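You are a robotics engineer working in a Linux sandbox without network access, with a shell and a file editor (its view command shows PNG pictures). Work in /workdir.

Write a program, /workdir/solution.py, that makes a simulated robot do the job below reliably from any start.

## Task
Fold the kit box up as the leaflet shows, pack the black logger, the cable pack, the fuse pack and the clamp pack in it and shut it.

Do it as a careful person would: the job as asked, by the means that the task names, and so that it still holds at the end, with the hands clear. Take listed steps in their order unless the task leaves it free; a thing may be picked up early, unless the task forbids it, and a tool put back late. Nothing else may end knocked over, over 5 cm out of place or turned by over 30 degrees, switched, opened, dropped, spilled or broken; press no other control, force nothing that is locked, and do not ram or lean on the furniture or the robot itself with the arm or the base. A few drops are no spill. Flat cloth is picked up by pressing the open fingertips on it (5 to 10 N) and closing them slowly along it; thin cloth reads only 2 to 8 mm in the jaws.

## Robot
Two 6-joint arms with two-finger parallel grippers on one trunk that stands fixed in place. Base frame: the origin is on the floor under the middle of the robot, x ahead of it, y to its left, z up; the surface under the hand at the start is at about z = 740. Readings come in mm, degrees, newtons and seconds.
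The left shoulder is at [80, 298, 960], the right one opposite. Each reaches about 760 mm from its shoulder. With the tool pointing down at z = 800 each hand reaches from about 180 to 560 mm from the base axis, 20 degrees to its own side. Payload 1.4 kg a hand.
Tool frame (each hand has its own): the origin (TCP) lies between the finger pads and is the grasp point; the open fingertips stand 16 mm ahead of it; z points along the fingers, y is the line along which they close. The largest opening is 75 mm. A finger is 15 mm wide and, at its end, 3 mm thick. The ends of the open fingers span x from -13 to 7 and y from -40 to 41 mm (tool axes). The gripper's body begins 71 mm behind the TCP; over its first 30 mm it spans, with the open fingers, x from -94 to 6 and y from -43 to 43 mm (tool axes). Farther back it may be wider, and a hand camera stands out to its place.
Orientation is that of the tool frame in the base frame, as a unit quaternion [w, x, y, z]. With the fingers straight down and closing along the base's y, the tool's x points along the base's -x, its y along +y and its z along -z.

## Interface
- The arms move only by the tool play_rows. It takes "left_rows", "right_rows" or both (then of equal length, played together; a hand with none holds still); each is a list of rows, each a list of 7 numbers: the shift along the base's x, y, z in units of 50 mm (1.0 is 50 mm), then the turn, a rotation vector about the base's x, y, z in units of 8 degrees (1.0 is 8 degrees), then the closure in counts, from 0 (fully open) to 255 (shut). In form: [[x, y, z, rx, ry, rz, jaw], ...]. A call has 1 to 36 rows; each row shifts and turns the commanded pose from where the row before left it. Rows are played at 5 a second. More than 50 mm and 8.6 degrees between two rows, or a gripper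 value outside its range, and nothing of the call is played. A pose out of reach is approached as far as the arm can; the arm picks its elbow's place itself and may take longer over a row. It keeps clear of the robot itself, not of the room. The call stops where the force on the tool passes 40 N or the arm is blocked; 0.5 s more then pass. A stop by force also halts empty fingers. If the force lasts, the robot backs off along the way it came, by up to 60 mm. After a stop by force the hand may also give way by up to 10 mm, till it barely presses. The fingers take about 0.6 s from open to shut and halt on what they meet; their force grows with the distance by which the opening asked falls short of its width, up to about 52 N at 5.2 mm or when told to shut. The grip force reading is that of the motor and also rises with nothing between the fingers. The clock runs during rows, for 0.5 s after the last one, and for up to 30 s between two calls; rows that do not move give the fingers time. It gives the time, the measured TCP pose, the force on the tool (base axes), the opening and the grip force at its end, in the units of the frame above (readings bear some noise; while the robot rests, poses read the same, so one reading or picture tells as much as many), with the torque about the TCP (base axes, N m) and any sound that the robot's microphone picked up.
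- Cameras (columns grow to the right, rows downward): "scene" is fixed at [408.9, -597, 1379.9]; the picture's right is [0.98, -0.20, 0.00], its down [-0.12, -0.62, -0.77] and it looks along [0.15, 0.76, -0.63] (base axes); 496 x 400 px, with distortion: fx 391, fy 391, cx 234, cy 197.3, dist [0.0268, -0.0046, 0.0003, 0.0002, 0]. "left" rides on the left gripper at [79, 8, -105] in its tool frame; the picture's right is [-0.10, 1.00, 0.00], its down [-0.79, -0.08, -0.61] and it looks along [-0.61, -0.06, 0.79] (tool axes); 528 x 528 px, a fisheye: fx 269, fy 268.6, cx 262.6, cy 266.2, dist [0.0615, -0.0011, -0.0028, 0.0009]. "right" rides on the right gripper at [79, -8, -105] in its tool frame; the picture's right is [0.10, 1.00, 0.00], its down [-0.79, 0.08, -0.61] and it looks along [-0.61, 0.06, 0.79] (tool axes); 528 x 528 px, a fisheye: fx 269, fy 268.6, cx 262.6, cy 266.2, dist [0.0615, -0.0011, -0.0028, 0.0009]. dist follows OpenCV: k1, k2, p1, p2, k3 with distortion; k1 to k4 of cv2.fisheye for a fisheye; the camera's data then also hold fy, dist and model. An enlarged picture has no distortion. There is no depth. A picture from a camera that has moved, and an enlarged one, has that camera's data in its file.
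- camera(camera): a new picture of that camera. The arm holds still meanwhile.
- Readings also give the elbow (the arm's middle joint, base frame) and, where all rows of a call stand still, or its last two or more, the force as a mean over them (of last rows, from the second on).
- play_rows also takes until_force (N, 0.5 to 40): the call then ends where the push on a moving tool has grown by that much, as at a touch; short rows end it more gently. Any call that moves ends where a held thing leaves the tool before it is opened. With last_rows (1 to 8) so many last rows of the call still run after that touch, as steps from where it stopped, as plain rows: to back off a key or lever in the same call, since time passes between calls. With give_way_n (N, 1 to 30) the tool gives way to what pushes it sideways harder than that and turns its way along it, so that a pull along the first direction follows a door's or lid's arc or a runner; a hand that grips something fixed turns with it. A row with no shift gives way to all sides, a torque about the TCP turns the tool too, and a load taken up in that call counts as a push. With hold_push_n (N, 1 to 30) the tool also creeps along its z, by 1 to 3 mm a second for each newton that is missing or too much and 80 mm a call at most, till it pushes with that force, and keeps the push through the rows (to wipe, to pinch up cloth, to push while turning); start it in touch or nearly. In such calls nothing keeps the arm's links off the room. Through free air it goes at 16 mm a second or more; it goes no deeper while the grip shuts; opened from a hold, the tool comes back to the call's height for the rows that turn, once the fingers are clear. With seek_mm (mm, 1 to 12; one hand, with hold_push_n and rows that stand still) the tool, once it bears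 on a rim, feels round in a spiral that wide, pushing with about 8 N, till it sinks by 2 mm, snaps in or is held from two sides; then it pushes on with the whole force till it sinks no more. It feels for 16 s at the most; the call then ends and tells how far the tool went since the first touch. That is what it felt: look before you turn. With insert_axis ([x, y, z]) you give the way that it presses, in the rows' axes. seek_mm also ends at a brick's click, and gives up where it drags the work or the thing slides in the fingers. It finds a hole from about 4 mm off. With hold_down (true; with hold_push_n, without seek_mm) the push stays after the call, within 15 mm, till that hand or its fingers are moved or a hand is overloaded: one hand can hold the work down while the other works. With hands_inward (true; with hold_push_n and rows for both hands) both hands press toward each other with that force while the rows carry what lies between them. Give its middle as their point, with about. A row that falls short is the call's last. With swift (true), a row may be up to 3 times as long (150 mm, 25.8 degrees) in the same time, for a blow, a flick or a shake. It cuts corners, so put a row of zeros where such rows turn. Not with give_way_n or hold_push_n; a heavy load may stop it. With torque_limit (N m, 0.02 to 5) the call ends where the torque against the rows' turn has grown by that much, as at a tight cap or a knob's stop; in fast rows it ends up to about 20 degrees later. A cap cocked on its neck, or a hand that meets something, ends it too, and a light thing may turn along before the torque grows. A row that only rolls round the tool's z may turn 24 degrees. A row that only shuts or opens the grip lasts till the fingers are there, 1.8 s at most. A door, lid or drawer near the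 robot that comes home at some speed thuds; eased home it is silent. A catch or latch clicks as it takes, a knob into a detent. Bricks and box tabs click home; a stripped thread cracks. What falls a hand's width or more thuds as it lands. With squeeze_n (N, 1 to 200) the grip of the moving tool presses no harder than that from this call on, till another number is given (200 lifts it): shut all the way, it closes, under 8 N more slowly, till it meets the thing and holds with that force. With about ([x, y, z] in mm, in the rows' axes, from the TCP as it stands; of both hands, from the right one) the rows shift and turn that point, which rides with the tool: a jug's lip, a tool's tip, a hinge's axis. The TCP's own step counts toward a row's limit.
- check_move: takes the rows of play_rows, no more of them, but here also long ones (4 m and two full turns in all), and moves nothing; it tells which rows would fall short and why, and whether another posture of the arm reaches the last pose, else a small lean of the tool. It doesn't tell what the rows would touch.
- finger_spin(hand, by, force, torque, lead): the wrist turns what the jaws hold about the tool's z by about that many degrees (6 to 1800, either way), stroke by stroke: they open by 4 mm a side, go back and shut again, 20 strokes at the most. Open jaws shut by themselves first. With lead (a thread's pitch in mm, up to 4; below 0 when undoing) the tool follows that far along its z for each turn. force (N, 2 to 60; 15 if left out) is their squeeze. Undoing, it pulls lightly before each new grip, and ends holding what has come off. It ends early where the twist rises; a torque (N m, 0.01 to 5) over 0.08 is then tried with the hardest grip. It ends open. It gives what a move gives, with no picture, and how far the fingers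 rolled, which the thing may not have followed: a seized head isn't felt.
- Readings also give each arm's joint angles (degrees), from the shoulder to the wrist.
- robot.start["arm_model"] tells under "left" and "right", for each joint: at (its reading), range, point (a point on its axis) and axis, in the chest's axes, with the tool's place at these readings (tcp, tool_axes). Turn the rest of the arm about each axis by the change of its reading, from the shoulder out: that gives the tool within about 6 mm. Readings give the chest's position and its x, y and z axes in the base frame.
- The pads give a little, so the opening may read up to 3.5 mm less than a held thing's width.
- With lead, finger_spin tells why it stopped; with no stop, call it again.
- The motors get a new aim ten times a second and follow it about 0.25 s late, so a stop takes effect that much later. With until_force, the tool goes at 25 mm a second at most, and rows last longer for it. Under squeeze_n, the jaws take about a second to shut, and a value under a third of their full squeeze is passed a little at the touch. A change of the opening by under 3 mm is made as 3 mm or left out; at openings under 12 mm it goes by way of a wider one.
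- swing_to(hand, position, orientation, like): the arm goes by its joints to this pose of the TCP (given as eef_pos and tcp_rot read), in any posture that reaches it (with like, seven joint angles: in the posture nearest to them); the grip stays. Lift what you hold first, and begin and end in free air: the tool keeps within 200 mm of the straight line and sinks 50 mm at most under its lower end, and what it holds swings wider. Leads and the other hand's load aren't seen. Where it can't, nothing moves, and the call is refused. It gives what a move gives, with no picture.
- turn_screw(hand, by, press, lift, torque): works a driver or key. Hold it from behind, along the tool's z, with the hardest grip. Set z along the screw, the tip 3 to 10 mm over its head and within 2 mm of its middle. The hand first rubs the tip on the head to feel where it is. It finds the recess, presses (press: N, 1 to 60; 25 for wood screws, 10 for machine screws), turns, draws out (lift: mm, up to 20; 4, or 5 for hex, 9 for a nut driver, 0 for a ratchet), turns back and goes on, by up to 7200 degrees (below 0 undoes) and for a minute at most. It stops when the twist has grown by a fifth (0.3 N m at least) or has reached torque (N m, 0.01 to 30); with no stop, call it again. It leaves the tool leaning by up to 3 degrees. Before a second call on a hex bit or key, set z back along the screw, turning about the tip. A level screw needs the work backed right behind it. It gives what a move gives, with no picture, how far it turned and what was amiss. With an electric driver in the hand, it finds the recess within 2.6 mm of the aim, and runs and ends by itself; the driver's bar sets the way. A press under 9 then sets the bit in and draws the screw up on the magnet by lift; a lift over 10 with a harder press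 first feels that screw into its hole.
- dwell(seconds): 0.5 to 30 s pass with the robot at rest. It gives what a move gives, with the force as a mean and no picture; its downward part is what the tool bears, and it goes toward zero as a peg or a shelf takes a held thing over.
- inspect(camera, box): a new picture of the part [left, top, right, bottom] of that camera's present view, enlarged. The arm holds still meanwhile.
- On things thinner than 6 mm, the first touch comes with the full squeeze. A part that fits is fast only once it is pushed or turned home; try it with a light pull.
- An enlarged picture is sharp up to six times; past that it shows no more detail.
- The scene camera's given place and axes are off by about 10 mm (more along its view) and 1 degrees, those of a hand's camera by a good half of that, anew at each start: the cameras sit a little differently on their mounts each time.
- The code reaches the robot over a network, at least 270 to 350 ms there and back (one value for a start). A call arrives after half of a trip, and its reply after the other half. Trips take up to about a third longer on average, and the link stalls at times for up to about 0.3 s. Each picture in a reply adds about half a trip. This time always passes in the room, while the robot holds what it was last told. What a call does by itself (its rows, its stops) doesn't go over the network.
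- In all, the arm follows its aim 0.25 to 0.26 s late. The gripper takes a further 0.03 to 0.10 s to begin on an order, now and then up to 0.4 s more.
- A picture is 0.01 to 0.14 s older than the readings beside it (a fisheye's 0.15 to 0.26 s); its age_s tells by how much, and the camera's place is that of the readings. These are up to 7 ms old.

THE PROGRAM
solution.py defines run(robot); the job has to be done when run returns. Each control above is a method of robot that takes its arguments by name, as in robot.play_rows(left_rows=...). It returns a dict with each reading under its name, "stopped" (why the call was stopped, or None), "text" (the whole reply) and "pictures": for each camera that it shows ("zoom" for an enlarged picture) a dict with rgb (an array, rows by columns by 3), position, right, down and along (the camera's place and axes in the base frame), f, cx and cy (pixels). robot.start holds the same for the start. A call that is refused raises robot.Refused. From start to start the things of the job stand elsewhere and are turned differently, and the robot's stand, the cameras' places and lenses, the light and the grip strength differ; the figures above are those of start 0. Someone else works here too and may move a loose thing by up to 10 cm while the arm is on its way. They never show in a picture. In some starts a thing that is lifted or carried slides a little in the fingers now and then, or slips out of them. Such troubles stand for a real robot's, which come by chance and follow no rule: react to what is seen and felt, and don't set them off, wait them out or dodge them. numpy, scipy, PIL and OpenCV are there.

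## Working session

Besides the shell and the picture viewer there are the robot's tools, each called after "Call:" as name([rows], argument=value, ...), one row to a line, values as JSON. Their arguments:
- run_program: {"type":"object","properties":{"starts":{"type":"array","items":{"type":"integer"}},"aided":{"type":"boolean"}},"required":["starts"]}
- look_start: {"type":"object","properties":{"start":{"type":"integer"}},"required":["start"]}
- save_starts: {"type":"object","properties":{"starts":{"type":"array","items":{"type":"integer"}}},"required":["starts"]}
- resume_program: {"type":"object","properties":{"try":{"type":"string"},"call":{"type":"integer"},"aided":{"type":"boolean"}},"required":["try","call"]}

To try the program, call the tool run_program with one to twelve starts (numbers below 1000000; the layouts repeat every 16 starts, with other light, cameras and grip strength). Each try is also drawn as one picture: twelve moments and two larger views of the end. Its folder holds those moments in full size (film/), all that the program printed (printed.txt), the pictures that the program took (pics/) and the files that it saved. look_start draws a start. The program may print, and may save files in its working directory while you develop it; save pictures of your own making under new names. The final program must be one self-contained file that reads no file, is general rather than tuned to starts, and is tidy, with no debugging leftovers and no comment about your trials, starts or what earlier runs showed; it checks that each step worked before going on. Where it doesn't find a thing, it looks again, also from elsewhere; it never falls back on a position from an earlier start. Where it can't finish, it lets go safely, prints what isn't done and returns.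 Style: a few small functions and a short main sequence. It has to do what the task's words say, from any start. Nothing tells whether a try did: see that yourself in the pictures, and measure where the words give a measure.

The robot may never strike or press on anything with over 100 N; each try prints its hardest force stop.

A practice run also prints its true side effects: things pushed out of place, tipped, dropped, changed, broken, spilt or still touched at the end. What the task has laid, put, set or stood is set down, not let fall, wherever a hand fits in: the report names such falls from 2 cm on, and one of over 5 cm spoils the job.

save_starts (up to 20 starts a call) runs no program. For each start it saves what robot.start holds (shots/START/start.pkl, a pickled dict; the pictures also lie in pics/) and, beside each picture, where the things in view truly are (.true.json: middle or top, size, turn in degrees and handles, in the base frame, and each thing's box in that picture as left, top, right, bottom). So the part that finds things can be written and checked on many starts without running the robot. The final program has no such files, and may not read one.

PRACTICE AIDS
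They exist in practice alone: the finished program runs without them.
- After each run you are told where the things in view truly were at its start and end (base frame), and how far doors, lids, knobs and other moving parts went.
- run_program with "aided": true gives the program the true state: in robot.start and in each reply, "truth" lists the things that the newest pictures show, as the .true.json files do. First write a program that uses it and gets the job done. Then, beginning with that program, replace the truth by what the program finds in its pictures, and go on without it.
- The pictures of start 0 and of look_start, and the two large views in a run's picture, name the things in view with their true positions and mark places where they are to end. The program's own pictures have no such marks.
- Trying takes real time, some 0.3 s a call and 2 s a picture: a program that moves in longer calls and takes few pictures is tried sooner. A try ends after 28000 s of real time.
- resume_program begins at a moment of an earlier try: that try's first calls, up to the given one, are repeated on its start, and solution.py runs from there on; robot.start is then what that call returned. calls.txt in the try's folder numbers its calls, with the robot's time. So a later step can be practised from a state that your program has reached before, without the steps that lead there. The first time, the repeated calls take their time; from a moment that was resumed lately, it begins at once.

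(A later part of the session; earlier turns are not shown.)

```bash
cd /workdir && cat table.py act.py && sed -n 1,400p box.py
```

```text
# ---------------------------------------------------------------- the table and the packs

CELL = 3
XS, YS = np.arange(90, 760, CELL), np.arange(-520, 640, CELL)
SIZES = {"fuse pack": vec(50, 35, 17), "clamp pack": vec(60, 40, 18),
         "cable pack": vec(75, 45, 18), "black logger": vec(70, 40, 18)}
CORNERS = np.array([(x, y, z) for z in (0, 1) for x, y in ((-0.5, -0.5), (0.5, -0.5), (0.5, 0.5), (-0.5, 0.5))])


def block(length, width):
    return np.ones((int(length / CELL) | 1, int(width / CELL) | 1), "u1")


def cover(*shapes):
    """The cells of the table's map that lie under these sets of points."""
    mask = np.zeros((len(XS), len(YS)), "u1")
    for points in shapes:
        cells = (np.reshape(points, (-1, 3))[:, 1::-1] - [YS[0], XS[0]]) / CELL
        cv2.fillConvexPoly(mask, cv2.convexHull(np.round(cells).astype("i4")), 1)
    return mask


def distances(point):
    return np.hypot(XS[:, None] - point[0], YS - point[1])


def closed(image, size):
    return cv2.morphologyEx(image, cv2.MORPH_CLOSE, np.ones((size | 1,) * 2, "u1"))


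def colour_shares(rgb):
    return rgb / (rgb.sum(-1, keepdims=True) + 0.1)


def tint(name, rgb, cell):
    """How surely each cell of a top view has this pack's colour, from 0 to 1."""
    shade, shares = rgb.max(-1) / (closed(rgb.max(-1), 36 // cell) + 0.01), colour_shares(rgb)
    red, green, blue = np.moveaxis(shares, -1, 0)
    grey = 0.1 - np.ptp(shares, axis=-1)
    margin = {"fuse pack": np.minimum(green - blue - 0.165, red - green + 0.05),
              "clamp pack": np.minimum(green - red - 0.08, green - blue - 0.02),
              "cable pack": np.minimum(blue - red - 0.12, blue - green - 0.04),
              "black logger": np.minimum(0.15 - shade / 4, grey), "grey": grey}[name]
    return closed(np.clip(0.5 + margin / 0.08, 0, 1), 8 // cell)


class Table:
    """A map of the table: its near edge, how far to the left it surely goes, what else lies on it, and the packs."""

    def __init__(self, body, shots):
        views = [top_view(body, shot, XS, YS) for shot in shots]
        stack = np.ma.array([rgb for rgb, _ in views], mask=[np.dstack([~seen] * 3) for _, seen in views])
        rgb = np.ma.median(stack, 0).filled(0).astype("f4")
        light = np.ma.array(rgb.mean(2), mask=(card_votes(rgb) > 0) | (abs(YS - 60) > 350))
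        profile = np.ma.median(light, 1).filled(1)
        self.edge = XS[3 + np.argmax((profile[6:] - profile[:-6]) * (XS[3:-3] < 420))]
        coloured = (rgb[..., 2] > 1.25 * rgb[..., 0]) | (rgb.max(2) < 0.3)
        large = cv2.morphologyEx(cv2.dilate(coloured.astype("u1"), block(9, 9)), cv2.MORPH_OPEN, block(105, 105))
        reach = np.min([distances(arm.points[0]) for arm in body.arms.values()], 0)
        self.free = (cv2.dilate(large, block(15, 15)) == 0) & (XS > self.edge + 3)[:, None] & (reach < 680)
        self.packs = {name: self.spots(body, name, shots)[0] for name in SIZES}
        self.side = max(480, *(pose[1, 3] + 75 for pose in self.packs.values()))

    def spots(self, body, name, shots):
        """Rough places where a pack may lie: the patches of its colour and size, the likeliest first."""
        views = [top_view(body, shot, XS, YS, 9) for shot in shots]
        colour = sum(tint(name, rgb, CELL) * seen for rgb, seen in views) / (sum(seen for _, seen in views) + 0.01)
        colour = (colour * self.free).astype("f4")
        score = cv2.GaussianBlur(colour, (0, 0), 18 / CELL) - 1.5 * cv2.GaussianBlur(colour, (0, 0), 50 / CELL)
        peaks = np.argwhere((score == cv2.dilate(score, block(120, 120))) & (score >= 0.6 * score.max()))
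        return [frame((XS[i], YS[j], TABLE)) for i, j in sorted(peaks, key=lambda peak: -score[tuple(peak)])[:3]]


def corners(name, pose):
    return apply(pose, CORNERS * SIZES[name])


def fit_pack(body, name, shot, near, reach=45):
    """Frame of the pack that lies near this one, and how well the picture bears it out (1 at best).

    The logger shows by its dark rim on the table, but by its grey top against card."""
    span, top = np.arange(-reach - 60, reach + 61), near[2, 3] + SIZES[name][2]
    rgb, seen = top_view(body, shot, near[0, 3] + span, near[1, 3] + span, top - TABLE)
    coloured = np.mean(np.ptp(colour_shares(rgb[reach:-reach, reach:-reach]), axis=-1) > 0.13) > 0.38
    cue = "grey" if name == "black logger" and coloured else name
    votes, eye = ((2 * tint(cue, rgb, 1) - 1) * seen).astype("f4"), body.eye(shot)[:3, 3]

    def template(pose):
        def drawn(points):
            points = eye + (points - eye) * (top - eye[2]) / (points[:, 2:] - eye[2]) - pose[:3, 3]
            outline = cv2.convexHull(np.round((points[:, 1::-1] + 60) * 8).astype("i4"))
            return cv2.fillConvexPoly(np.zeros((121, 121), "f4"), outline, 1, shift=3)

        shape = drawn(corners(name, pose)[4 * (cue == "grey"):])
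        label = drawn(apply(pose, CORNERS[4:] * (SIZES[name] - [7, 7, 0]))) * (cue == "black logger")
        return 2 * shape - cv2.dilate(shape, np.ones((11, 11), "u1")) - label

    def match(pose):
        shape = template(pose)
        score = cv2.matchTemplate(votes, shape, cv2.TM_CCORR)
        i, j = np.unravel_index(score.argmax(), score.shape)
        return score[i, j], score[i, j] / abs(shape).sum(), frame(near[:3, 3] + (i - reach, j - reach, 0), pose[:3, :3])

    pose = near
    for turns in (range(-90, 90, 6), range(-6, 7)):
        _, quality, pose = max((match(pose @ frame(R=rot(Z * a))) for a in turns), key=lambda m: m[0])
    return pose, quality


# ---------------------------------------------------------------- handling

def strain(arm, poses):
    """How far a run of poses takes the arm beyond what it does with ease, or the hand too near the robot's crossbar."""
    q, worst = arm.posture(poses[0])[0], 0
    for T in poses:
        q, miss = arm.solve(T, q)
        crowding = max(min(195 - x, 940 - z) for x, _, z in apply(T, HULL))
        worst = max(worst, miss + 2 * max(0, q[2] - 153) + max(0, 50 - q[2]) + max(0, crowding))
    return round(worst)


def easiest(arm, options, poses):
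    """The first of the options whose poses the arm takes with most ease."""
    return min(options, key=lambda option: strain(arm, poses(option)))


def placed(box, point, along, camera_side, at=(0, 0, 0)):
    """Fingertip frame given in the box's axes."""
    return box.pose @ tool(vec(*point), vec(*along), vec(*camera_side), at)


def reaching(body, hand, point, lean):
    """Fingertip frame on a point, with the hand leaning toward its shoulder."""
    out = unit((point - body.arms[hand].points[0]) * [1, 1, 0])
    return tool(point, out * sin(lean) - Z * cos(lean), -out)


def way_to(body, hand, pose, jaw=None, height=110):
    """Stops that lead up, across and down to a pose."""
    now = body.arms[hand].place()
    return [Stop(at_height(now, height)), Stop(at_height(pose, height), jaw, free=True), Stop(pose)]


def go(body, hand, pose, jaw=None, height=110):
    """Come down to a pose from above, and once more with the miss allowed for if it was large."""
    aim, stops = pose, way_to(body, hand, raised(pose, 16), jaw, height)
    for _ in range(2):
        body.move({hand: stops + [Stop(raised(aim, h)) for h in (8, 4, 1.5, 0)]}, step=40, turn=8)
        miss = gap(body.arms[hand].pose(), pose)[:3]
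        if np.linalg.norm(miss) < 3.5:
            break
        aim = frame(miss.clip(-5, 5) * 0.8) @ aim
        stops = [Stop(raised(aim, 16))] * 2


def park(body, *hands, height=110):
    body.move({h: way_to(body, h, parked(h), OPEN, height) for h in hands}, step=45, turn=8)
    body.adrift |= {h for h in hands if np.linalg.norm(gap(body.arms[h].pose(), parked(h))[:3]) > 8}


def lift_off(body, *hands):
    poses = {h: body.arms[h].place() for h in hands}
    body.move({h: [Stop(T), Stop(raised(T, 60))] for h, T in poses.items()})


def let_go(body, hand, jaw=40):
    here = body.arms[hand].place()
    body.move({hand: [Stop(here)] * 3 + [Stop(here, jaw)] * 2 + [Stop(backed(here, 60))]})


def withdraw(body):
    """Let go with both hands and take them clear, with a step to their own side where they are hemmed in."""
    busy = [h for h in ("right", "left") if np.linalg.norm(gap(body.arms[h].place(), parked(h))[:3]) > 30]
    for hand in busy:
        with suppress(Trouble):
            let_go(body, hand, min(OPEN, body.arms[hand].width + 30))
    for size, hand in product((0, 50, 80, 80), ("right", "left")):
        if hand in busy:
            with suppress(Trouble):
                body.move({hand: [Stop(frame(vec(0.3, side_of(hand), 0.1) * size) @ body.arms[hand].place())]})
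                park(body, hand, height=250)
                busy.remove(hand)


@contextmanager
def recovering(body):
    """Give up a step that goes wrong, so that it can be tried again after a new look."""
    try:
        yield
    except Trouble:
        withdraw(body)


def check_grip(body, hand, least, what):
    if body.arms[hand].width < least:
        raise Trouble(f"the {what} is not in the jaws")


def look(body, box, ranges=None, y=0):
    """Update the box from two pictures taken over it, or from more if they aren't enough."""
    shots = []
    for dx, dy, enough in ((-10, 0, 1), (55, 40, 0.955), (-60, 20, 0.945), (20, 70, 0.9), (70, -30, 0.88)):
        spot = box.at(dx, min(y + dy, 140), 140)
        spot[:2] = np.clip(spot[:2], (270, -40), (470, 340))
        view = tool(spot, box.way(sin(8), 0, -cos(8)), box.way(-1, 0, 0))
        with suppress(Trouble):
            body.move({"left": way_to(body, "left", view, OPEN)}, step=45, turn=8, rest=2)
        shots.append(body.picture("left"))
        if len(shots) > 1 and track(body, box, shots, ranges or {}, enough):
            return
    raise Trouble("the box could not be made out")


def drag(body, box, goal):
    """Slide the blank to a new place under the fingertips of both hands."""
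    def poses(hand, spot):
        points = np.array([apply(blend(box.pose, goal, t), (*spot, CARD + 1)) for t in shares])
        way = points[-1] - points[0]
        lag = np.outer(np.minimum(1, 3 * shares), way / (np.linalg.norm(way) + 5))
        return [Stop(reaching(body, hand, p + 10 * d, 15), push=5 * d - Z * 9) for p, d in zip(points, lag)]

    def cost(hand, stops):
        ends = [stops[0].pose, stops[-1].pose]
        return strain(body.arms[hand], ends) + sum(max(0, 275 - T[0, 3]) for T in ends)

    miss = gap(box.pose, goal)
    shares = np.linspace(0, 1, int((np.linalg.norm(miss[:2]) + 3 * abs(miss[5])) / 7) + 3)
    spots = {"left": ((-40, 112), (40, 112)), "right": ((-40, -215), (10, -215), (60, -215), (60, -270), (20, -112))}
    spots = {h: min(spots[h], key=lambda spot: cost(h, poses(h, spot))) for h in HANDS}
    ways = {h: poses(h, spots[h]) for h in HANDS}
    body.move({h: way_to(body, h, raised(ways[h][0].pose, 8), 0) for h in HANDS}, step=40, turn=8)
    body.move({h: [Stop(ways[h][0].pose), ways[h][0]] for h in HANDS}, step=4)
    ends = {h: body.arms[h].pose()[:3, 3] + (goal - box.pose)[:3] @ (*spots[h], 0, 1) for h in HANDS}
    for _ in range(4):
        body.move(ways, step=8, rest=2)
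        lags = {h: np.clip(ends[h] - body.arms[h].pose()[:3, 3], -20, 20) * [1, 1, 0] for h in HANDS}
        if max(map(np.linalg.norm, lags.values())) < 4:
            break
        ways = {h: [Stop(frame(lags[h]) @ way[-1].pose, push=way[-1].push)] for h, way in ways.items()}
    lift_off(body, *HANDS)
    box.pose = goal


def press_down(body, box, hand):
    """Keep the blank still with a hand that leans away to its own side."""
    spot = (-20, 125 if hand == "left" else -285, CARD + 2)
    pose = placed(box, spot, (0.1, -sin(38) * side_of(hand), -cos(38)), -X)
    go(body, hand, raised(pose, 8), 0)
    body.move({hand: [Stop(pose, push=-Z * force) for force in (0, 2, 5, 8, 11)]}, step=4)
# ---------------------------------------------------------------- the box

CARD = 3.0
NEAR, FAR = -1, 1


def both_halves(half):
    return half + [(-x, y) for x, y in half[::-1]]


def panel_table():
    """For each panel: its parent, the way out from its crease, the crease's distance, its outline."""
    panels = {
        "base": (None, Y, 0, both_halves([(91.4, 86.5), (91.4, -86.5)])),
        "front": ("base", Y, 86.5, both_halves([(93.1, 135.6), (93.1, 86.5)])),
        "top": ("front", Y, 135.6, both_halves([(89.2, 142.5), (93.1, 135.6)])),
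        "inner": ("top", Y, 142.5, both_halves([(32, 189.9), (35, 193.2), (65, 193.2), (68, 189.9), (86.1, 189.9),
                                                (89, 142.5)])),
        "back": ("base", -Y, 86.5, both_halves([(92, -86.5), (92, -135.5)])),
        "lid": ("back", -Y, 135.5, both_halves([(88, -135.5), (88, -298.6)])),
        "flap": ("lid", -Y, 298.6, both_halves([(83.2, -298.6), (70.7, -341.2)]))}
    for s in (NEAR, FAR):
        for name, parent, out, crease, outline in (
                ("side", "base", X * s, 91.4, [(91.4, 84.3), (140.8, 84.3), (140.8, -84.3), (91.4, -84.3)]),
                ("front ear", ("side", s), Y, 83.2, [(95, 143.9), (128.8, 143.9), (139, 123.7), (139, 83.2), (95, 83.2)]),
                ("back ear", ("side", s), -Y, 83.2,
                 [(95.3, -83.2), (139.1, -83.2), (139.1, -120.6), (129.3, -140), (95.3, -140)]),
                ("wing", "lid", X * s, 87, [(87, -142.3), (96, -144), (104, -149.7), (114.4, -162), (128.6, -186.9),
                                            (128.6, -277.5), (87, -293.8)])):
            panels[name, s] = (parent, out, crease, [(x * s, y) for x, y in outline][::s])
    return panels


PANELS = panel_table()


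def rim(outline):
    """Points round an outline on both faces of the card, and a millimetre along the rim from each."""
    corners, points = np.array(outline, float), []
    for a, b in zip(corners, np.roll(corners, -1, 0)):
        n = int(np.linalg.norm(b - a) / 7) + 1
        points += [(p, p + unit(b - a)) for p in a + np.outer((np.arange(n) + 0.5) / n, b - a)]
    points = np.array(points)
    return np.stack([np.dstack([points, np.full(points.shape[:2], z)]) for z in (0, CARD)], 1)


RIMS = {name: rim(panel[3]) for name, panel in PANELS.items()}
CUTS = np.cumsum([len(r) for r in RIMS.values()])[:-1]


class Box:
    """Where the box stands and how far each crease is bent.

    Its own x runs away from the robot and its y toward the front wall. Points are named by
    where they lie on the flat blank."""

    def __init__(self, pose, angles=None):
        self.pose = pose
        self.angles = dict(angles or dict.fromkeys(PANELS, 0.0))

    def bent(self, angles):
        return Box(self.pose, {**self.angles, **angles})

    def frames(self):
        frames = {None: self.pose}
        for name, (parent, out, crease, _) in PANELS.items():
            axis = vec(out[1], -out[0], 0)
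            frames[name] = frames[parent] @ turn_about(out * crease + Z * CARD / 2, axis * self.angles[name])
        return frames

    def at(self, x, y, z, panel="base"):
        return apply(self.frames()[panel], (x, y, z))

    def way(self, x, y, z, panel="base"):
        return self.frames()[panel][:3, :3] @ vec(x, y, z)

    def rims(self):
        frames = self.frames()
        return np.concatenate([apply(frames[name], RIMS[name]) for name in PANELS])

    def headroom(self):
        """The height at which a hand passes over the box."""
        return max(110, self.rims()[..., 2].max() - TABLE + 45)

    def changed(self, x, creases):
        return Box(self.pose @ nudge(x), {**self.angles, **{c: self.angles[c] + d for c, d in zip(creases, x[6:])}})


def silhouette(pixels, shape, scale=1.0):
    mask = np.zeros(shape, "u1")
    for part in np.split(np.round(pixels[:, :, 0] * scale * 8).astype("i4"), CUTS):
        for face in (0, 1):
            cv2.fillPoly(mask, [np.ascontiguousarray(part[:, face])], 1, shift=3)
    return mask


def card_votes(rgb):
    """1 for bare card, -1 for what is plainly something else, 0 where it is too dark to tell."""
    red, green, blue = np.moveaxis(rgb, -1, 0)
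    brown = ((red - blue) > 0.11 * rgb.sum(-1)) & (red > green) & (blue > 0.3 * red)
    return np.where(brown, 1.0 * (red > 0.2), -1.0 * (rgb.max(-1) > 0.33)).astype("f4")


def covered(shot, eye, box):
    """A picture's votes for card, and the model's silhouette, both at half size."""
    if "votes" not in shot:
        shot["votes"] = cv2.resize(card_votes(balanced(shot)), None, fx=0.5, fy=0.5, interpolation=cv2.INTER_AREA)
    pixels = project(shot, apply(inverse(eye), box.rims())) - 0.5
    return shot["votes"], silhouette(pixels, shot["votes"].shape, 0.5)


def overlap(views, box):
    return sum(float(np.multiply(*covered(shot, eye, box)).sum()) for shot, eye in views)


def agreement(views, box):
    """The share of the card in and round the model that the model accounts for. Packs may lie on its floor."""
    explained, card = 0, 100
    for shot, eye in views:
        votes, mask = covered(shot, eye, box)
        floor = project(shot, apply(inverse(eye), box.rims()[:CUTS[0], 1, 0])) / 2
        votes = np.where(cv2.fillPoly(0 * mask, [floor.astype("i4")], 1), abs(votes), votes)
        explained += (votes * mask).sum()
        card += (votes.clip(0) * cv2.dilate(mask, np.ones((41, 41), "u1"))).sum()
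    return explained / card


def edge_misses(shot, pixels, reach):
    """For the model's silhouette: which rim points make it, their normals, and how far off the real edge lies."""
    rgb = balanced(shot)
    brown, light = cv2.GaussianBlur(rgb[..., 0] - rgb[..., 2], (0, 0), 0.7), rgb.mean(2)
    mask, along = silhouette(pixels, light.shape).astype("f4"), pixels[:, 0, 1] - pixels[:, 0, 0]
    out = along[:, ::-1] * [1, -1] / (np.linalg.norm(along, axis=1)[:, None] + 1e-9)
    middle = pixels[:, :, 0].mean(1)
    out *= np.sign(sample(mask, middle - 7 * out) - sample(mask, middle + 7 * out) + 1e-3)[:, None]
    i, face = np.arange(len(out)), (((pixels[:, 1, 0] - pixels[:, 0, 0]) * out).sum(1) > 0).astype(int)
    xy = pixels[i, face, 0]
    edge = in_lens(shot, xy) & (sample(mask, xy + 2 * out) + sample(mask, xy + 6 * out) < 0.5)
    edge &= (sample(mask, xy - 4 * out) > 0.5) & (np.linalg.norm(along, axis=1) > 0.15)
    s = np.arange(-reach - 4, reach + 4.1, 0.5)
    line = xy[:, None] + s[:, None] * out[:, None]
    profile = sample(brown, line)
    drop = (profile[:, 6:-10] - profile[:, 10:-6]) * (sample(light, line)[:, 16:] > 0.4)
    k = drop[:, 1:-1].argmax(1) + 1
    a, b, c = drop[i, k - 1], drop[i, k], drop[i, k + 1]
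    miss = s[8:-8][k] + 0.25 * np.clip((a - c) / (a - 2 * b + c - 1e-9), -1, 1)
    use = edge & (b > 0.06)
    return (i[use], face[use], 0), out[use], miss[use], int(edge.sum())


def fit_edges(views, box, creases, doubt, reaches):
    """Fit the box's place and these creases to its edges. `doubt` is how far each may be off.

    Gives the box, the number of rim points that met an edge and of those in view, and the covariance."""
    total, prior = np.zeros(len(doubt)), np.diag(1 / np.asarray(doubt, float) ** 2)
    for reach in np.repeat(reaches, 2):
        rims = [box.changed(x, creases).rims() for x in np.vstack([0 * total, 0.02 * np.eye(len(total))])]
        J, misses, in_view = [], [], 0
        for shot, eye in views:
            pixels = project(shot, apply(inverse(eye), np.array(rims)))
            index, out, miss, count = edge_misses(shot, pixels[0], reach)
            J.append(np.stack([((p[index] - pixels[0][index]) * out).sum(1) / 0.02 for p in pixels[1:]], 1))
            misses.append(miss)
            in_view += count
        J, misses, x = np.vstack(J), np.concatenate(misses), 0 * total
        for _ in range(6):
            w = 1 / (1 + ((misses - J @ x) * 4 / reach) ** 2) ** 2
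            x = np.linalg.solve(J.T @ (J * w[:, None]) + prior, J.T @ (w * misses) - prior @ total)
        box, total = box.changed(x, creases), total + x
    good = abs(misses - J @ x) < 1.2
    return box, int(good.sum()), in_view, np.linalg.inv(J[good].T @ J[good] / 0.4 ** 2 + prior)


def search(views, box, ranges, shifts):
    """Bring the model near to what the pictures show by trying out places and angles."""
    def score(b):
        return overlap(views, b) - 0.5 * sum(abs(b.angles[c] - expected[c]) for c in ranges)

    def bends(name):
        """The box with this crease at each angle, and again with the next crease making up for it."""
        child = next((c for c in ranges if PANELS[c][0] == name and (PANELS[c][1] == PANELS[name][1]).all()), None)
        for angle in steps(*ranges[name], 4):
            yield box.bent({name: angle})
            if child:
                yield box.bent({name: angle, child: np.clip(box.angles[child] + box.angles[name] - angle, *ranges[child])})

    expected = box.angles
    for size in shifts:
        for axis in np.eye(6)[[0, 1, 5, 0, 1]] * [1, 1, 1, 1, 1, 0.35]:
            box = max((box.changed(axis * d, ()) for d in np.linspace(-size, size, 9)), key=score)
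        for name in ranges:
            box = max(bends(name), key=score)
    return box


def track(body, box, shots, ranges, enough):
    """Update the box from pictures if the model agrees with them well `enough`.

    `ranges` bounds the creases that may have moved much."""
    views, fits = [(shot, body.eye(shot)) for shot in shots], []
    creases = [c for c in PANELS if c in ranges or abs(box.angles[c]) > 2]
    doubt = [50, 50, 0.3, 0.1, 0.1, 20] + [10 if c in ranges else 3 for c in creases]
    for shifts in ((0, 16, 8, 3), (40, 20, 6, 3), (120, 60, 15, 4)):
        found = fit_edges(views, search(views, box, ranges, shifts), creases, doubt, (10, 6, 4))[0]
        fits.append((agreement(views, found), found))
        if fits[-1][0] > 0.97:
            break
    share, found = max(fits, key=lambda fit: fit[0])
    if share > enough:
        box.pose = levelled(found.pose)
        box.angles.update({c: found.angles[c] for c in creases if c in ranges or c in ("back", "lid")})
    return share > enough


def find_blank(body, shots):
    """Rough place of the flat blank, from its brown shape on the table."""
    cell = 5
    xs, ys = np.arange(0, 900, cell), np.arange(-600, 700, cell)
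    votes = np.zeros((len(xs), len(ys)), "f4")
    for shot in shots:
        rgb, inside = top_view(body, shot, xs, ys)
        votes += card_votes(rgb) * inside
    best = (-np.inf,)
    for yaw in range(-180, 180, 3):
        shape = silhouette(Box(frame(R=rot(Z * yaw))).rims()[..., 1::-1] / cell + 75, (151, 151))
        score = cv2.filter2D(votes, -1, shape.astype("f4"), borderType=cv2.BORDER_CONSTANT)
        i, j = np.unravel_index(score.argmax(), score.shape)
        best = max(best, (score[i, j], xs[i], ys[j], yaw))
    return Box(frame((best[1], best[2], TABLE), rot(Z * best[3])))
```

```bash
cd /workdir && cat fold.py
```

```text
# ---------------------------------------------------------------- sides and ears

def swing(box, grip, crease, angles):
    """Frames of a grip that rides on a panel while its crease bends."""
    return [box.bent({crease: a}).frames()[crease] @ grip for a in angles]


class SideCrease:
    """A side's crease as the left hand meets it. Angles count up from the flat side."""

    DEPTH = 49.4

    def __init__(self, box, s):
        self.origin, self.out, self.home = box.at(91.4 * s, 30, CARD), box.way(s, 0, 0), box.way(0, 1, 0)

    def way(self, angle):
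        return self.out * cos(angle) + Z * sin(angle)

    def jaws(self, point, steep, lean, offset):
        """Jaws across the crease, the hand standing at the angle `steep`, their middle `offset` outward of a point."""
        return tool(self.origin + point + self.way(steep - 90) * offset,
                    -self.way(steep) * cos(lean) - self.home * sin(lean), self.home, (6, 0, 0))


def lift_ear(body, box, s):
    """Lift a front ear from the table: one finger stands on the card while the other takes the ear's end along."""
    foot = vec(111 * s, 77, CARD - 1)

    def pose(lean, angle, width=66):
        return box.pose @ turn_about(foot, X * angle) @ tool(foot, vec(sin(lean), 0, -cos(lean)), -X, (5, -width / 2, 0))

    lean = easiest(body.arms["left"], (0, 10, -7, 20, -13, 28), lambda a: [pose(a, t) for t in (-4, 20, 40, 58)])
    go(body, "left", raised(pose(lean, -4, OPEN), 10), OPEN)
    stops = [Stop(pose(lean, -4, w), w, -Z * 3) for w in (OPEN, OPEN, 70, 65, 65)]
    body.move({"left": stops + [Stop(pose(lean, -4), push=-Z * force) for force in (8, 13, 16)]}, step=4)
    stops = [Stop(pose(lean, a), 0, -Z * 16) for a in np.r_[-4, -4, -4, -3:4, steps(5, 58, 4)]]
    body.move({"left": stops}, rest=2, squeeze_n=11)
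    check_grip(body, "left", 45, "ear")
    body.move({"left": [Stop(pose(lean, 58, 70), 70)] * 2 + [Stop(backed(pose(lean, 58, 70), 40))]})
    box.angles["front ear", s] = 28


def twist_side(body, box, s):
    """Start a side by turning it at its lifted ear."""
    side = ("side", s)
    grips = [tool(vec(117 * s, 112, 4), vec(0, -sin(a), -cos(a)), Y, (6, 0, 0)) for a in (20, 30)]
    grip = easiest(body.arms["left"], grips, lambda g: swing(box, g, side, (0, 20, 40, 54)))
    start = box.frames()[side] @ grip
    go(body, "left", backed(start, 30), 66)
    body.move({"left": [Stop(start), Stop(start, push=-Z * 3)]}, step=10)
    body.move({"left": [Stop(start, 0, -Z * 3)]}, rest=4, squeeze_n=30)
    check_grip(body, "left", 30, "ear")
    body.move({"left": [Stop(T, push=-Z * 3) for T in swing(box, grip, side, steps(0, 54))]}, rest=2)
    back = swing(box, grip, side, steps(54, 25, 7))
    body.move({"left": [Stop(T) for T in back] + [Stop(back[-1], 66)] * 2 + [Stop(backed(back[-1], 50))]})
    box.angles[side] = 24


def lever_side(body, box, s):
    """Take a started side nearly upright, with one finger in its crease and the other at its edge."""
    crease = SideCrease(box, s)

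    def pose(lean, steep, width=46):
        return crease.jaws(-crease.out * 2.4, steep, lean, width / 2)

    lean, top = easiest(body.arms["left"], [(a, t) for t in (145, 135) for a in (10, 25, 35)],
                        lambda o: [pose(o[0], t) for t in (90, 120, o[1])])
    go(body, "left", raised(pose(lean, 90, 62), 8), 62)
    stops = [Stop(pose(lean, 90, 62), push=-Z * force) for force in (0, 6, 12)]
    stops += [Stop(pose(lean, a), 0, -Z * 12) for a in np.r_[90, 90, steps(90, top)]]
    body.move({"left": stops}, rest=2, squeeze_n=15)
    loose = body.arms["left"].width + 6
    back = [Stop(raised(pose(lean, top - a), a / 10), loose, -Z * f) for a, f in ((0, 6), (8, 2), (16, 0), (30, 0))]
    free = raised(pose(lean, top - 30, 66), 5)
    body.move({"left": back + [Stop(free, 66)] * 2 + [Stop(backed(free, 50))]})
    box.angles["side", s] = 42


def overbend_side(body, box, s, top):
    """Draw a side upright between the jaws, then bend it well past upright."""
    crease, start = SideCrease(box, s), min(box.angles["side", s], 65)
    deep = min(crease.DEPTH * sin(start) - 6, 0.55 * crease.DEPTH)

    def stop(lean, angle, clear=0):
        steep = max(angle, 90)
        width = deep * sin(steep - angle) / cos(steep - angle) + CARD + 2 * clear
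        edge = crease.way(angle) * crease.DEPTH + (crease.way(angle - 90) - Z) * CARD / 2
        pose = crease.jaws(edge - crease.way(steep) * deep, steep, lean, clear - width / 2)
        return Stop(pose, width if angle < 88 else 0, -Z * np.interp(angle, (start, 90, top), (0, 2, 8)))

    lean = easiest(body.arms["left"], (10, 20, 30), lambda a: [stop(a, t).pose for t in (start, 90, 115, 135)])
    ready = stop(lean, start, 16)
    go(body, "left", ready.pose, ready.jaw)
    body.move({"left": [stop(lean, a) for a in np.r_[start, steps(start, 90, 8)]]}, rest=2, squeeze_n=200)
    check_grip(body, "left", 1, "side")
    body.move({"left": [stop(lean, a) for a in steps(90, top)]}, rest=3)
    back = [stop(lean, a) for a in steps(top, 90, 7)]
    body.move({"left": back + [Stop(back[-1].pose, 36)] * 2 + [Stop(backed(back[-1].pose, 50))]})
    box.angles.update({("side", s): 84, ("front ear", s): 0, ("back ear", s): -8})


def ear_grip(body, box, hand, ear):
    """The easiest way to take an ear from above: its strain, the grip and the ear's angle to begin at.

    Where the fingers' broad side faces the crease they take it farther out, so as not to wedge."""
    s, out = ear[1], PANELS[ear][1]
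    upright = box.bent({("side", s): 88})
    options = [(tool(X * s * 128 + out * reach + Z * CARD / 2, -X * s, out * way), max(a, box.angles[ear]))
               for a in (5, 20, 35) for way, reach in ((-1, 121), (1, 128))]
    return min(((strain(body.arms[hand], swing(upright, grip, ear, (first, 90, 125, 162))), grip, first)
                for grip, first in options), key=lambda option: option[0])


def turn_ear(body, box, hand, ear):
    """Take an ear by its faces and roll it in, well past square. The jaws draw it to where the roll begins."""
    _, grip, first = ear_grip(body, box, hand, ear)
    upright = box.bent({("side", ear[1]): 88})
    poses = swing(upright, grip, ear, steps(first, 166, 7))
    off = (box.at(*grip[:3, 3], ear) - poses[0][:3, 3]) * [1, 1, 0]
    go(body, hand, frame(off * (1 - 19 / max(19, np.linalg.norm(off)))) @ poses[0], OPEN, box.headroom())
    body.grip(hand, 50, 25, 0)
    check_grip(body, hand, 1, "ear")
    body.move({hand: [Stop(T) for T in poses]}, turn=8, rest=3)
    back = swing(upright, grip, ear, steps(166, 90, 7))
    body.move({hand: [Stop(T) for T in back] + [Stop(back[-1], 30)] * 2 + [Stop(raised(back[-1], 50))]}, turn=8, rest=0)
    box.angles[ear] = 86


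# ---------------------------------------------------------------- the front wall

def hold_side(body, box):
    """Keep the box still and its near side upright with the right hand."""
    def pose(angle):
        spot = box.bent({("side", NEAR): angle}).at(-118, -25, CARD / 2, ("side", NEAR)) * [1, 1, 0] + Z * (TABLE + 11)
        return tool(spot, box.way(0, sin(30), -cos(30)), box.way(0, -1, 0))

    go(body, "right", pose(box.angles["side", NEAR]), 40)
    body.move({"right": [Stop(pose(a), w) for a, w in ((82, 26), (88, 12), (91, 0))]}, rest=4, squeeze_n=200)
    check_grip(body, "right", 1, "side")
    box.angles["side", NEAR] = 90
    return pose(91)


def front_stop(box, y, z, tilt, width, finger, push=(0, 0)):
    """Jaws across the front wall with the tip of the inner (-1) or outer (1) finger at (y, z)."""
    return Stop(placed(box, (0, y, z), (0, -sin(tilt), -cos(tilt)), -X, (0, finger * width / 2, 0)), width, box.way(0, *push))


def raise_front(body, box, held):
    """Tip the box by its held side, slip a finger under its front edge and push the front wall up."""
    def stop(angle, radius, force=4):
        return front_stop(box, 86.5 + radius * cos(angle), 5 + radius * sin(angle), 35, 70, 1,
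                          (-force, force * cos(angle) / 4))

    def tip(angle, force=0):
        return Stop(turn_about(box.at(0, -341, 0), box.way(angle, 0, 0)) @ held, push=-Z * force)

    body.move({"right": [tip(a) for a in (0, 1, 2, 3, 3.6)]})
    go(body, "left", stop(0, 125).pose, 70)
    body.move({"left": [stop(0, r, 0) for r in (110, 100, 93, 88)]})
    body.move({"right": [tip(2), tip(1, 3.6), tip(0, 9), tip(0, 18)],
               "left": [stop(a, 88, f) for a, f in ((0, 1), (2, 2), (4, 3), (6, 4))]})
    body.move({"left": [stop(a, 88) for a in steps(8, 86, 6)]})
    body.move({"left": [stop(a, 90, 0) for a in (80, 65, 50)] + [Stop(raised(stop(35, 115).pose, 70))]})
    box.angles.update(front=42, top=2, inner=5)


def roll_front(body, box):
    """Roll the inner wall over the ears and down into the box, with the outer finger behind the front wall.

    A wall that has been rolled before lies bent over already, and the outer finger has to stand it up."""
    if box.angles["top"] + box.angles["inner"] < 30:
        finger, over, down = -1, (-3, 0), (0, -5)
        lead = [(206, 30, 18, 0), (186, 30, 18, 0), (170, 48, 16, 0), (152, 62, 8, 0), (130, 70, 0, 0), (107, 84, 10, 20),
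                (87, 90, 20, 50), (72, 87, 25, 68), (68, 85, 25, 68), (68, 85, 25, 68), (59, 75, 25, 62)]
        tuck = [(54, 65, 25, 56), (53, 55, 25, 51), (54, 42, 18, 46), (57, 28, 9, 40), (60, 16, 0, 36), (60, 8, 0, 36)]
    else:
        finger, over, down = 1, (-8, 0), (-4, -4)
        lead = [(140, 24, 45, 70), (115, 26, 45, 70), (89, 32, 45, 70), (89, 34, 30, 46)]
        tuck = [(89, 30, 15, 38), (90, 22, 5, 32), (91, 14, 0, 30), (93, 8, 0, 30)]
    go(body, "left", front_stop(box, *lead[0], finger).pose, lead[0][3], 130)
    stops = [front_stop(box, *p, finger, over) for p in lead[1:]] + [front_stop(box, *p, finger, down) for p in tuck]
    body.move({"left": stops + [front_stop(box, 84, 8, 0, tuck[-1][3], 0, (0, -2))]}, step=6, turn=4)
    body.grip("left", 24, 16, 0)
    if not 6 < body.arms["left"].width < 12:
        box.angles.update(front=51, top=53, inner=60)
        raise Trouble("the inner wall did not roll in")
    box.angles.update({"front": 90, "top": 75, "inner": 105, ("side", FAR): 89})


def squeeze_front(body, box):
    """Squeeze the double wall higher up and rock it inward till its tabs click into their slots."""
    def stop(lean, force, width=0):
        return Stop(placed(box, (0, 83, 19), (0, sin(lean), -cos(lean)), -X), width, -Z * force)

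    body.move({"left": [Stop(body.arms["left"].place(), 24)] * 2 + [stop(0, 0, 24)] * 3})
    for lean in (14, 18, 18):
        body.move({"left": [stop(0, 1)] * 7}, rest=3, squeeze_n=25)
        body.move({"left": [stop(a, 8) for a in steps(0, lean, 2.5)]}, rest=3)
        if body.clicks:
            break
    body.move({"left": [stop(3, 1)]})
    let_go(body, "left")


def bear_on_front(body, box, lean, force):
    pose = placed(box, (0, 82 + lean / 10, 53), (0, -sin(lean), -cos(lean)), Y, (lean / 5, 0, 0))
    go(body, "left", raised(pose, 10), 70)
    body.move({"left": [Stop(pose, push=-Z * f) for f in np.linspace(0, force, 5)]}, step=4, rest=3)


def press_front(body, box):
    """Press the tabs home from above."""
    bear_on_front(body, box, 0, 26)
    lift_off(body, "left")


# ---------------------------------------------------------------- the lid

def holding(box, force=0, tilt=0):
    """The left hand on the double front wall, with the box's back end tipped up by `tilt`."""
    return Stop(placed(tipped(box, tilt), (0, 83, 20), -Z, -X), push=-Z * force)


def tipped(box, angle):
    return Box(turn_about(box.at(0, 88, 0), box.way(-angle, 0, 0)) @ box.pose, box.angles)


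def take_hold(body, box):
    go(body, "left", holding(box).pose, 44)
    body.move({"left": [Stop(holding(box).pose, 0)]}, rest=6, squeeze_n=30)
    check_grip(body, "left", 6, "double wall")


def carry(body, box, goal):
    """Slide the held box to a new place."""
    body.move({"left": [holding(box), holding(Box(goal)), holding(Box(goal), 10)]}, step=12, turn=4, rest=2)
    box.pose = goal


def release(body, box):
    here = holding(box)
    body.move({"left": [here] * 3 + [Stop(here.pose, 44)] * 2 + [Stop(raised(here.pose, 70))]})


def by_flap(box, back, lid, flap=0, lean=15):
    grip = tool(vec(0, -320, CARD / 2), vec(sin(lean), cos(lean), 0), -X)
    return Stop(box.bent({"back": back, "lid": lid, "flap": flap}).frames()["flap"] @ grip)


def raise_lid(body, box):
    """Tip the box so that the lid stands clear of the table, take its flap and swing it up."""
    body.move({"left": [holding(box, tilt=a) for a in steps(0, 22, 3)]})
    start = by_flap(tipped(box, 22), -3, box.angles["lid"]).pose
    body.move({"right": way_to(body, "right", backed(start, 50), 70) + [Stop(start)]}, step=40, turn=8)
    body.move({"right": [Stop(start, 0)]}, rest=4, squeeze_n=200)
    check_grip(body, "right", 1, "flap")
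    goal = on_table(385, min(90, box.pose[1, 3]))
    way = [(Box(blend(box.pose, goal, t)), 22 - 22 * t, 35 * t) for t in np.linspace(0, 1, 11)]
    box.pose = goal
    body.move({"left": [holding(moved, tilt=tilt) for moved, tilt, _ in way] + [holding(box, 12)],
               "right": [by_flap(tipped(moved, tilt), 0, lid) for moved, tilt, lid in way]})
    body.move({"right": [by_flap(box, 0, a) for a in np.r_[steps(35, 108, 7), steps(108, 55, 10)]]})
    let_go(body, "right", 60)
    box.angles["lid"] = 45


def raise_back(body, box, top):
    """Tip the box, lay the fingers under its back wall and push that upright by its top corner."""
    def stop(tilt, angle, force=0):
        wall = tipped(box, tilt).bent({"back": angle})
        steep = np.interp(tilt + angle, (16, 100), (27, 92))
        along = box.way(sin(15), cos(15) * cos(steep), -cos(15) * sin(steep))
        pose = tool(wall.at(0, -136, -10, "back"), along, box.way(-1, 0, 0), (0, 0, -24))
        return Stop(pose, 0, wall.way(0, 0, force, "back"))

    start, angles = stop(16, -10).pose, np.linspace(0, top, 15)
    body.move({"right": way_to(body, "right", backed(start, 270), 0, 230)}, step=45, turn=8)
    body.move({"left": [holding(box, tilt=a) for a in steps(0, 16, 3)]})
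    body.move({"right": [Stop(backed(start, d)) for d in (60, 30, 10, 0)]})
    for part in np.split(angles, 3):
        tilts = np.interp(part, (10, 55), (16, 0))
        stops = [stop(t, a, min(6, 2 + a / 3)) for t, a in zip(tilts, part)]
        against = [Stop(holding(box, tilt=t).pose, push=-s.push * [0.5, 0.5, 0] - Z * 4) for t, s in zip(tilts, stops)]
        body.move({"right": stops, "left": against}, rest=2)
    body.move({"right": [stop(0, a) for a in steps(top - 15, 30, 15)] + [Stop(backed(stop(0, 30).pose, 130))],
               "left": [holding(box, 12)]})
    park(body, "right")
    box.angles.update(back=0.45 * top, lid=45)


def free_back(body, box):
    """Turn the back ears in again: one that stands out keeps the back wall down."""
    take_hold(body, box)
    carry(body, box, on_table(372, 35))
    release(body, box)
    bear_on_front(body, box, 30, 14)
    for s in (FAR, NEAR):
        box.angles["back ear", s] = 72
        turn_ear(body, box, "right", ("back ear", s))
    park(body, "right", height=250)
    lift_off(body, "left")


def turn_wing(body, box, s):
    """Take a wing by its faces from the flap's end, roll it nearly flat onto the lid and hold it there to set."""
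    wing, grip = ("wing", s), tool(vec(117 * s, -266, CARD / 2), vec(-s * sin(22), cos(22), 0), -X * s)

    def pose(angle, slope=30):
        return box.bent({"back": slope, "lid": slope, wing: angle}).frames()[wing] @ grip

    first, spot = max(0, box.angles[wing]), box.frames()[wing] @ grip
    start, end = frame(spot[:3, 3], blend(spot, pose(first), 0.4)[:3, :3]), pose(92, 35)
    body.move({"right": way_to(body, "right", backed(start, 50), OPEN, 260) + [Stop(backed(start, d)) for d in (20, 6, 0)]},
              step=40, turn=8)
    body.move({"right": [Stop(pose(first), jaw) for jaw in (24, 24, 24, 0)]}, step=15, rest=4, squeeze_n=200)
    check_grip(body, "right", 1, "wing")
    body.move({"right": [Stop(pose(a)) for a in steps(first + 7, 172, 7)]}, turn=8, rest=3)
    body.wait(15)
    stops = [Stop(pose(a)) for a in steps(172, 105, 7)] + [Stop(end)] + [Stop(end, 24)] * 2
    body.move({"right": stops + [Stop(backed(end, 70))]}, turn=8, rest=0)
    box.angles.update({"back": 35, "lid": 40, wing: 90})


def turn_flap(body, box):
    """Take the flap by its faces and bend it well past square while lowering the lid."""
    first = [box.angles[c] for c in ("back", "lid", "flap")]
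    start = by_flap(box, *first).pose
    body.move({"right": way_to(body, "right", backed(start, 60), OPEN, 290) + [Stop(start)]}, step=40, turn=8)
    body.move({"right": [Stop(start, 0)]}, rest=4, squeeze_n=200)
    check_grip(body, "right", 1, "flap")
    body.move({"right": [by_flap(box, *a) for a in np.linspace(first, (8, 2, 141), 20)]}, rest=2)
    body.wait(15)
    stops = [by_flap(box, *a) for a in np.linspace((8, 2, 141), (10, 35, 78), 8)]
    body.move({"right": stops + [Stop(stops[-1].pose, OPEN)] * 2 + [Stop(raised(backed(stops[-1].pose, 40), 60))]})
    box.angles.update(back=12, lid=30, flap=80)


# ---------------------------------------------------------------- shutting

def astride(box, rear, front, push=(0, 0), spare=0):
    """Open jaws with their fingertips on two points, one each side of a crease of the lid."""
    outward = box.way(1, 0, 0)
    along = unit(np.cross(front - rear, outward)) * cos(12) + outward * sin(12)
    return Stop(tool((rear + front) / 2, along, -outward), np.linalg.norm(front - rear) + spare, box.way(0, *push))


def on_lid(box, back, lid, reach):
    return box.bent({"back": back, "lid": lid}).at(0, -135.5 - reach, 0, "lid")


def lower_lid(body, box):
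    """Push the back wall upright against the left hand, then roll over its top till the wings are in the box."""
    def raising(back):
        finger = on_lid(box, back, 45, np.interp(back, (50, 90), (12, 20)))
        return astride(box, finger - 30 * box.way(0, sin(25), cos(25)), finger, (np.interp(back, (first, 90), (0, 4)), 0))

    def lowering(lid, push):
        return astride(box, box.at(0, -87, 38), on_lid(box, 90, lid, np.interp(lid, (45, 60), (20, 52))), push)

    first, block = box.angles["back"], placed(box, (0, 90, 32), (0.15, -sin(50), -cos(50)), -X)
    go(body, "left", backed(block, 8), 0)
    start = raising(first).pose
    body.move({"right": way_to(body, "right", backed(start, 130), 30, 200) + [Stop(backed(start, d)) for d in (30, 10)]},
              step=40, turn=8)
    body.move({"right": [raising(a) for a in steps(first, 90, 4)], "left": [Stop(block, push=box.way(0, -3, 0))]}, rest=2)
    body.move({"right": [lowering(a, (4, 0)) for a in steps(45, 60, 1.5)] + [lowering(60, (0, 0))] * 2}, rest=2)


def tuck_flap(body, box):
    """Bend the flap in between the left fingers, lead it down behind the front wall and press the lid home."""
    def guiding(lid, flap, spare=0):
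        face = box.bent({"back": 90, "lid": lid, "flap": flap}).at(0, -321, 0, "flap")
        return astride(box, on_lid(box, 90, lid, 138), face, (0, -1), spare)

    def pressing(height, force):
        return astride(box, box.at(0, 44, height), box.at(0, 70, height + 2), (0, -force))

    ready = guiding(66, 80, 14)
    above = backed(ready.pose, 45)
    before = frame(box.way(0, 60, 0)) @ above
    body.move({"left": [Stop(backed(body.arms["left"].place(), 70)), Stop(before, 70), Stop(above)]})
    body.move({"left": [ready] + [guiding(*a) for a in np.linspace((66, 80), (70, 112), 5)]}, step=8, rest=3)
    body.move({"left": [guiding(*a) for a in np.linspace((70, 112), (80, 106), 7)]}, rest=2)
    body.move({"left": [pressing(*a) for a in ((68, 2), (60, 3), (52, 5), (48, 8), (48, 10))]}, step=5, turn=5, rest=2)
    body.wait(15)
    let_go(body, "right", OPEN)
    body.move({"left": [pressing(*a) for a in ((48, 6), (49, 2), (52, 0), (60, 0), (120, 0))]})
    park(body, "right", height=150)
    box.angles.update(back=88, lid=92, flap=86)
```

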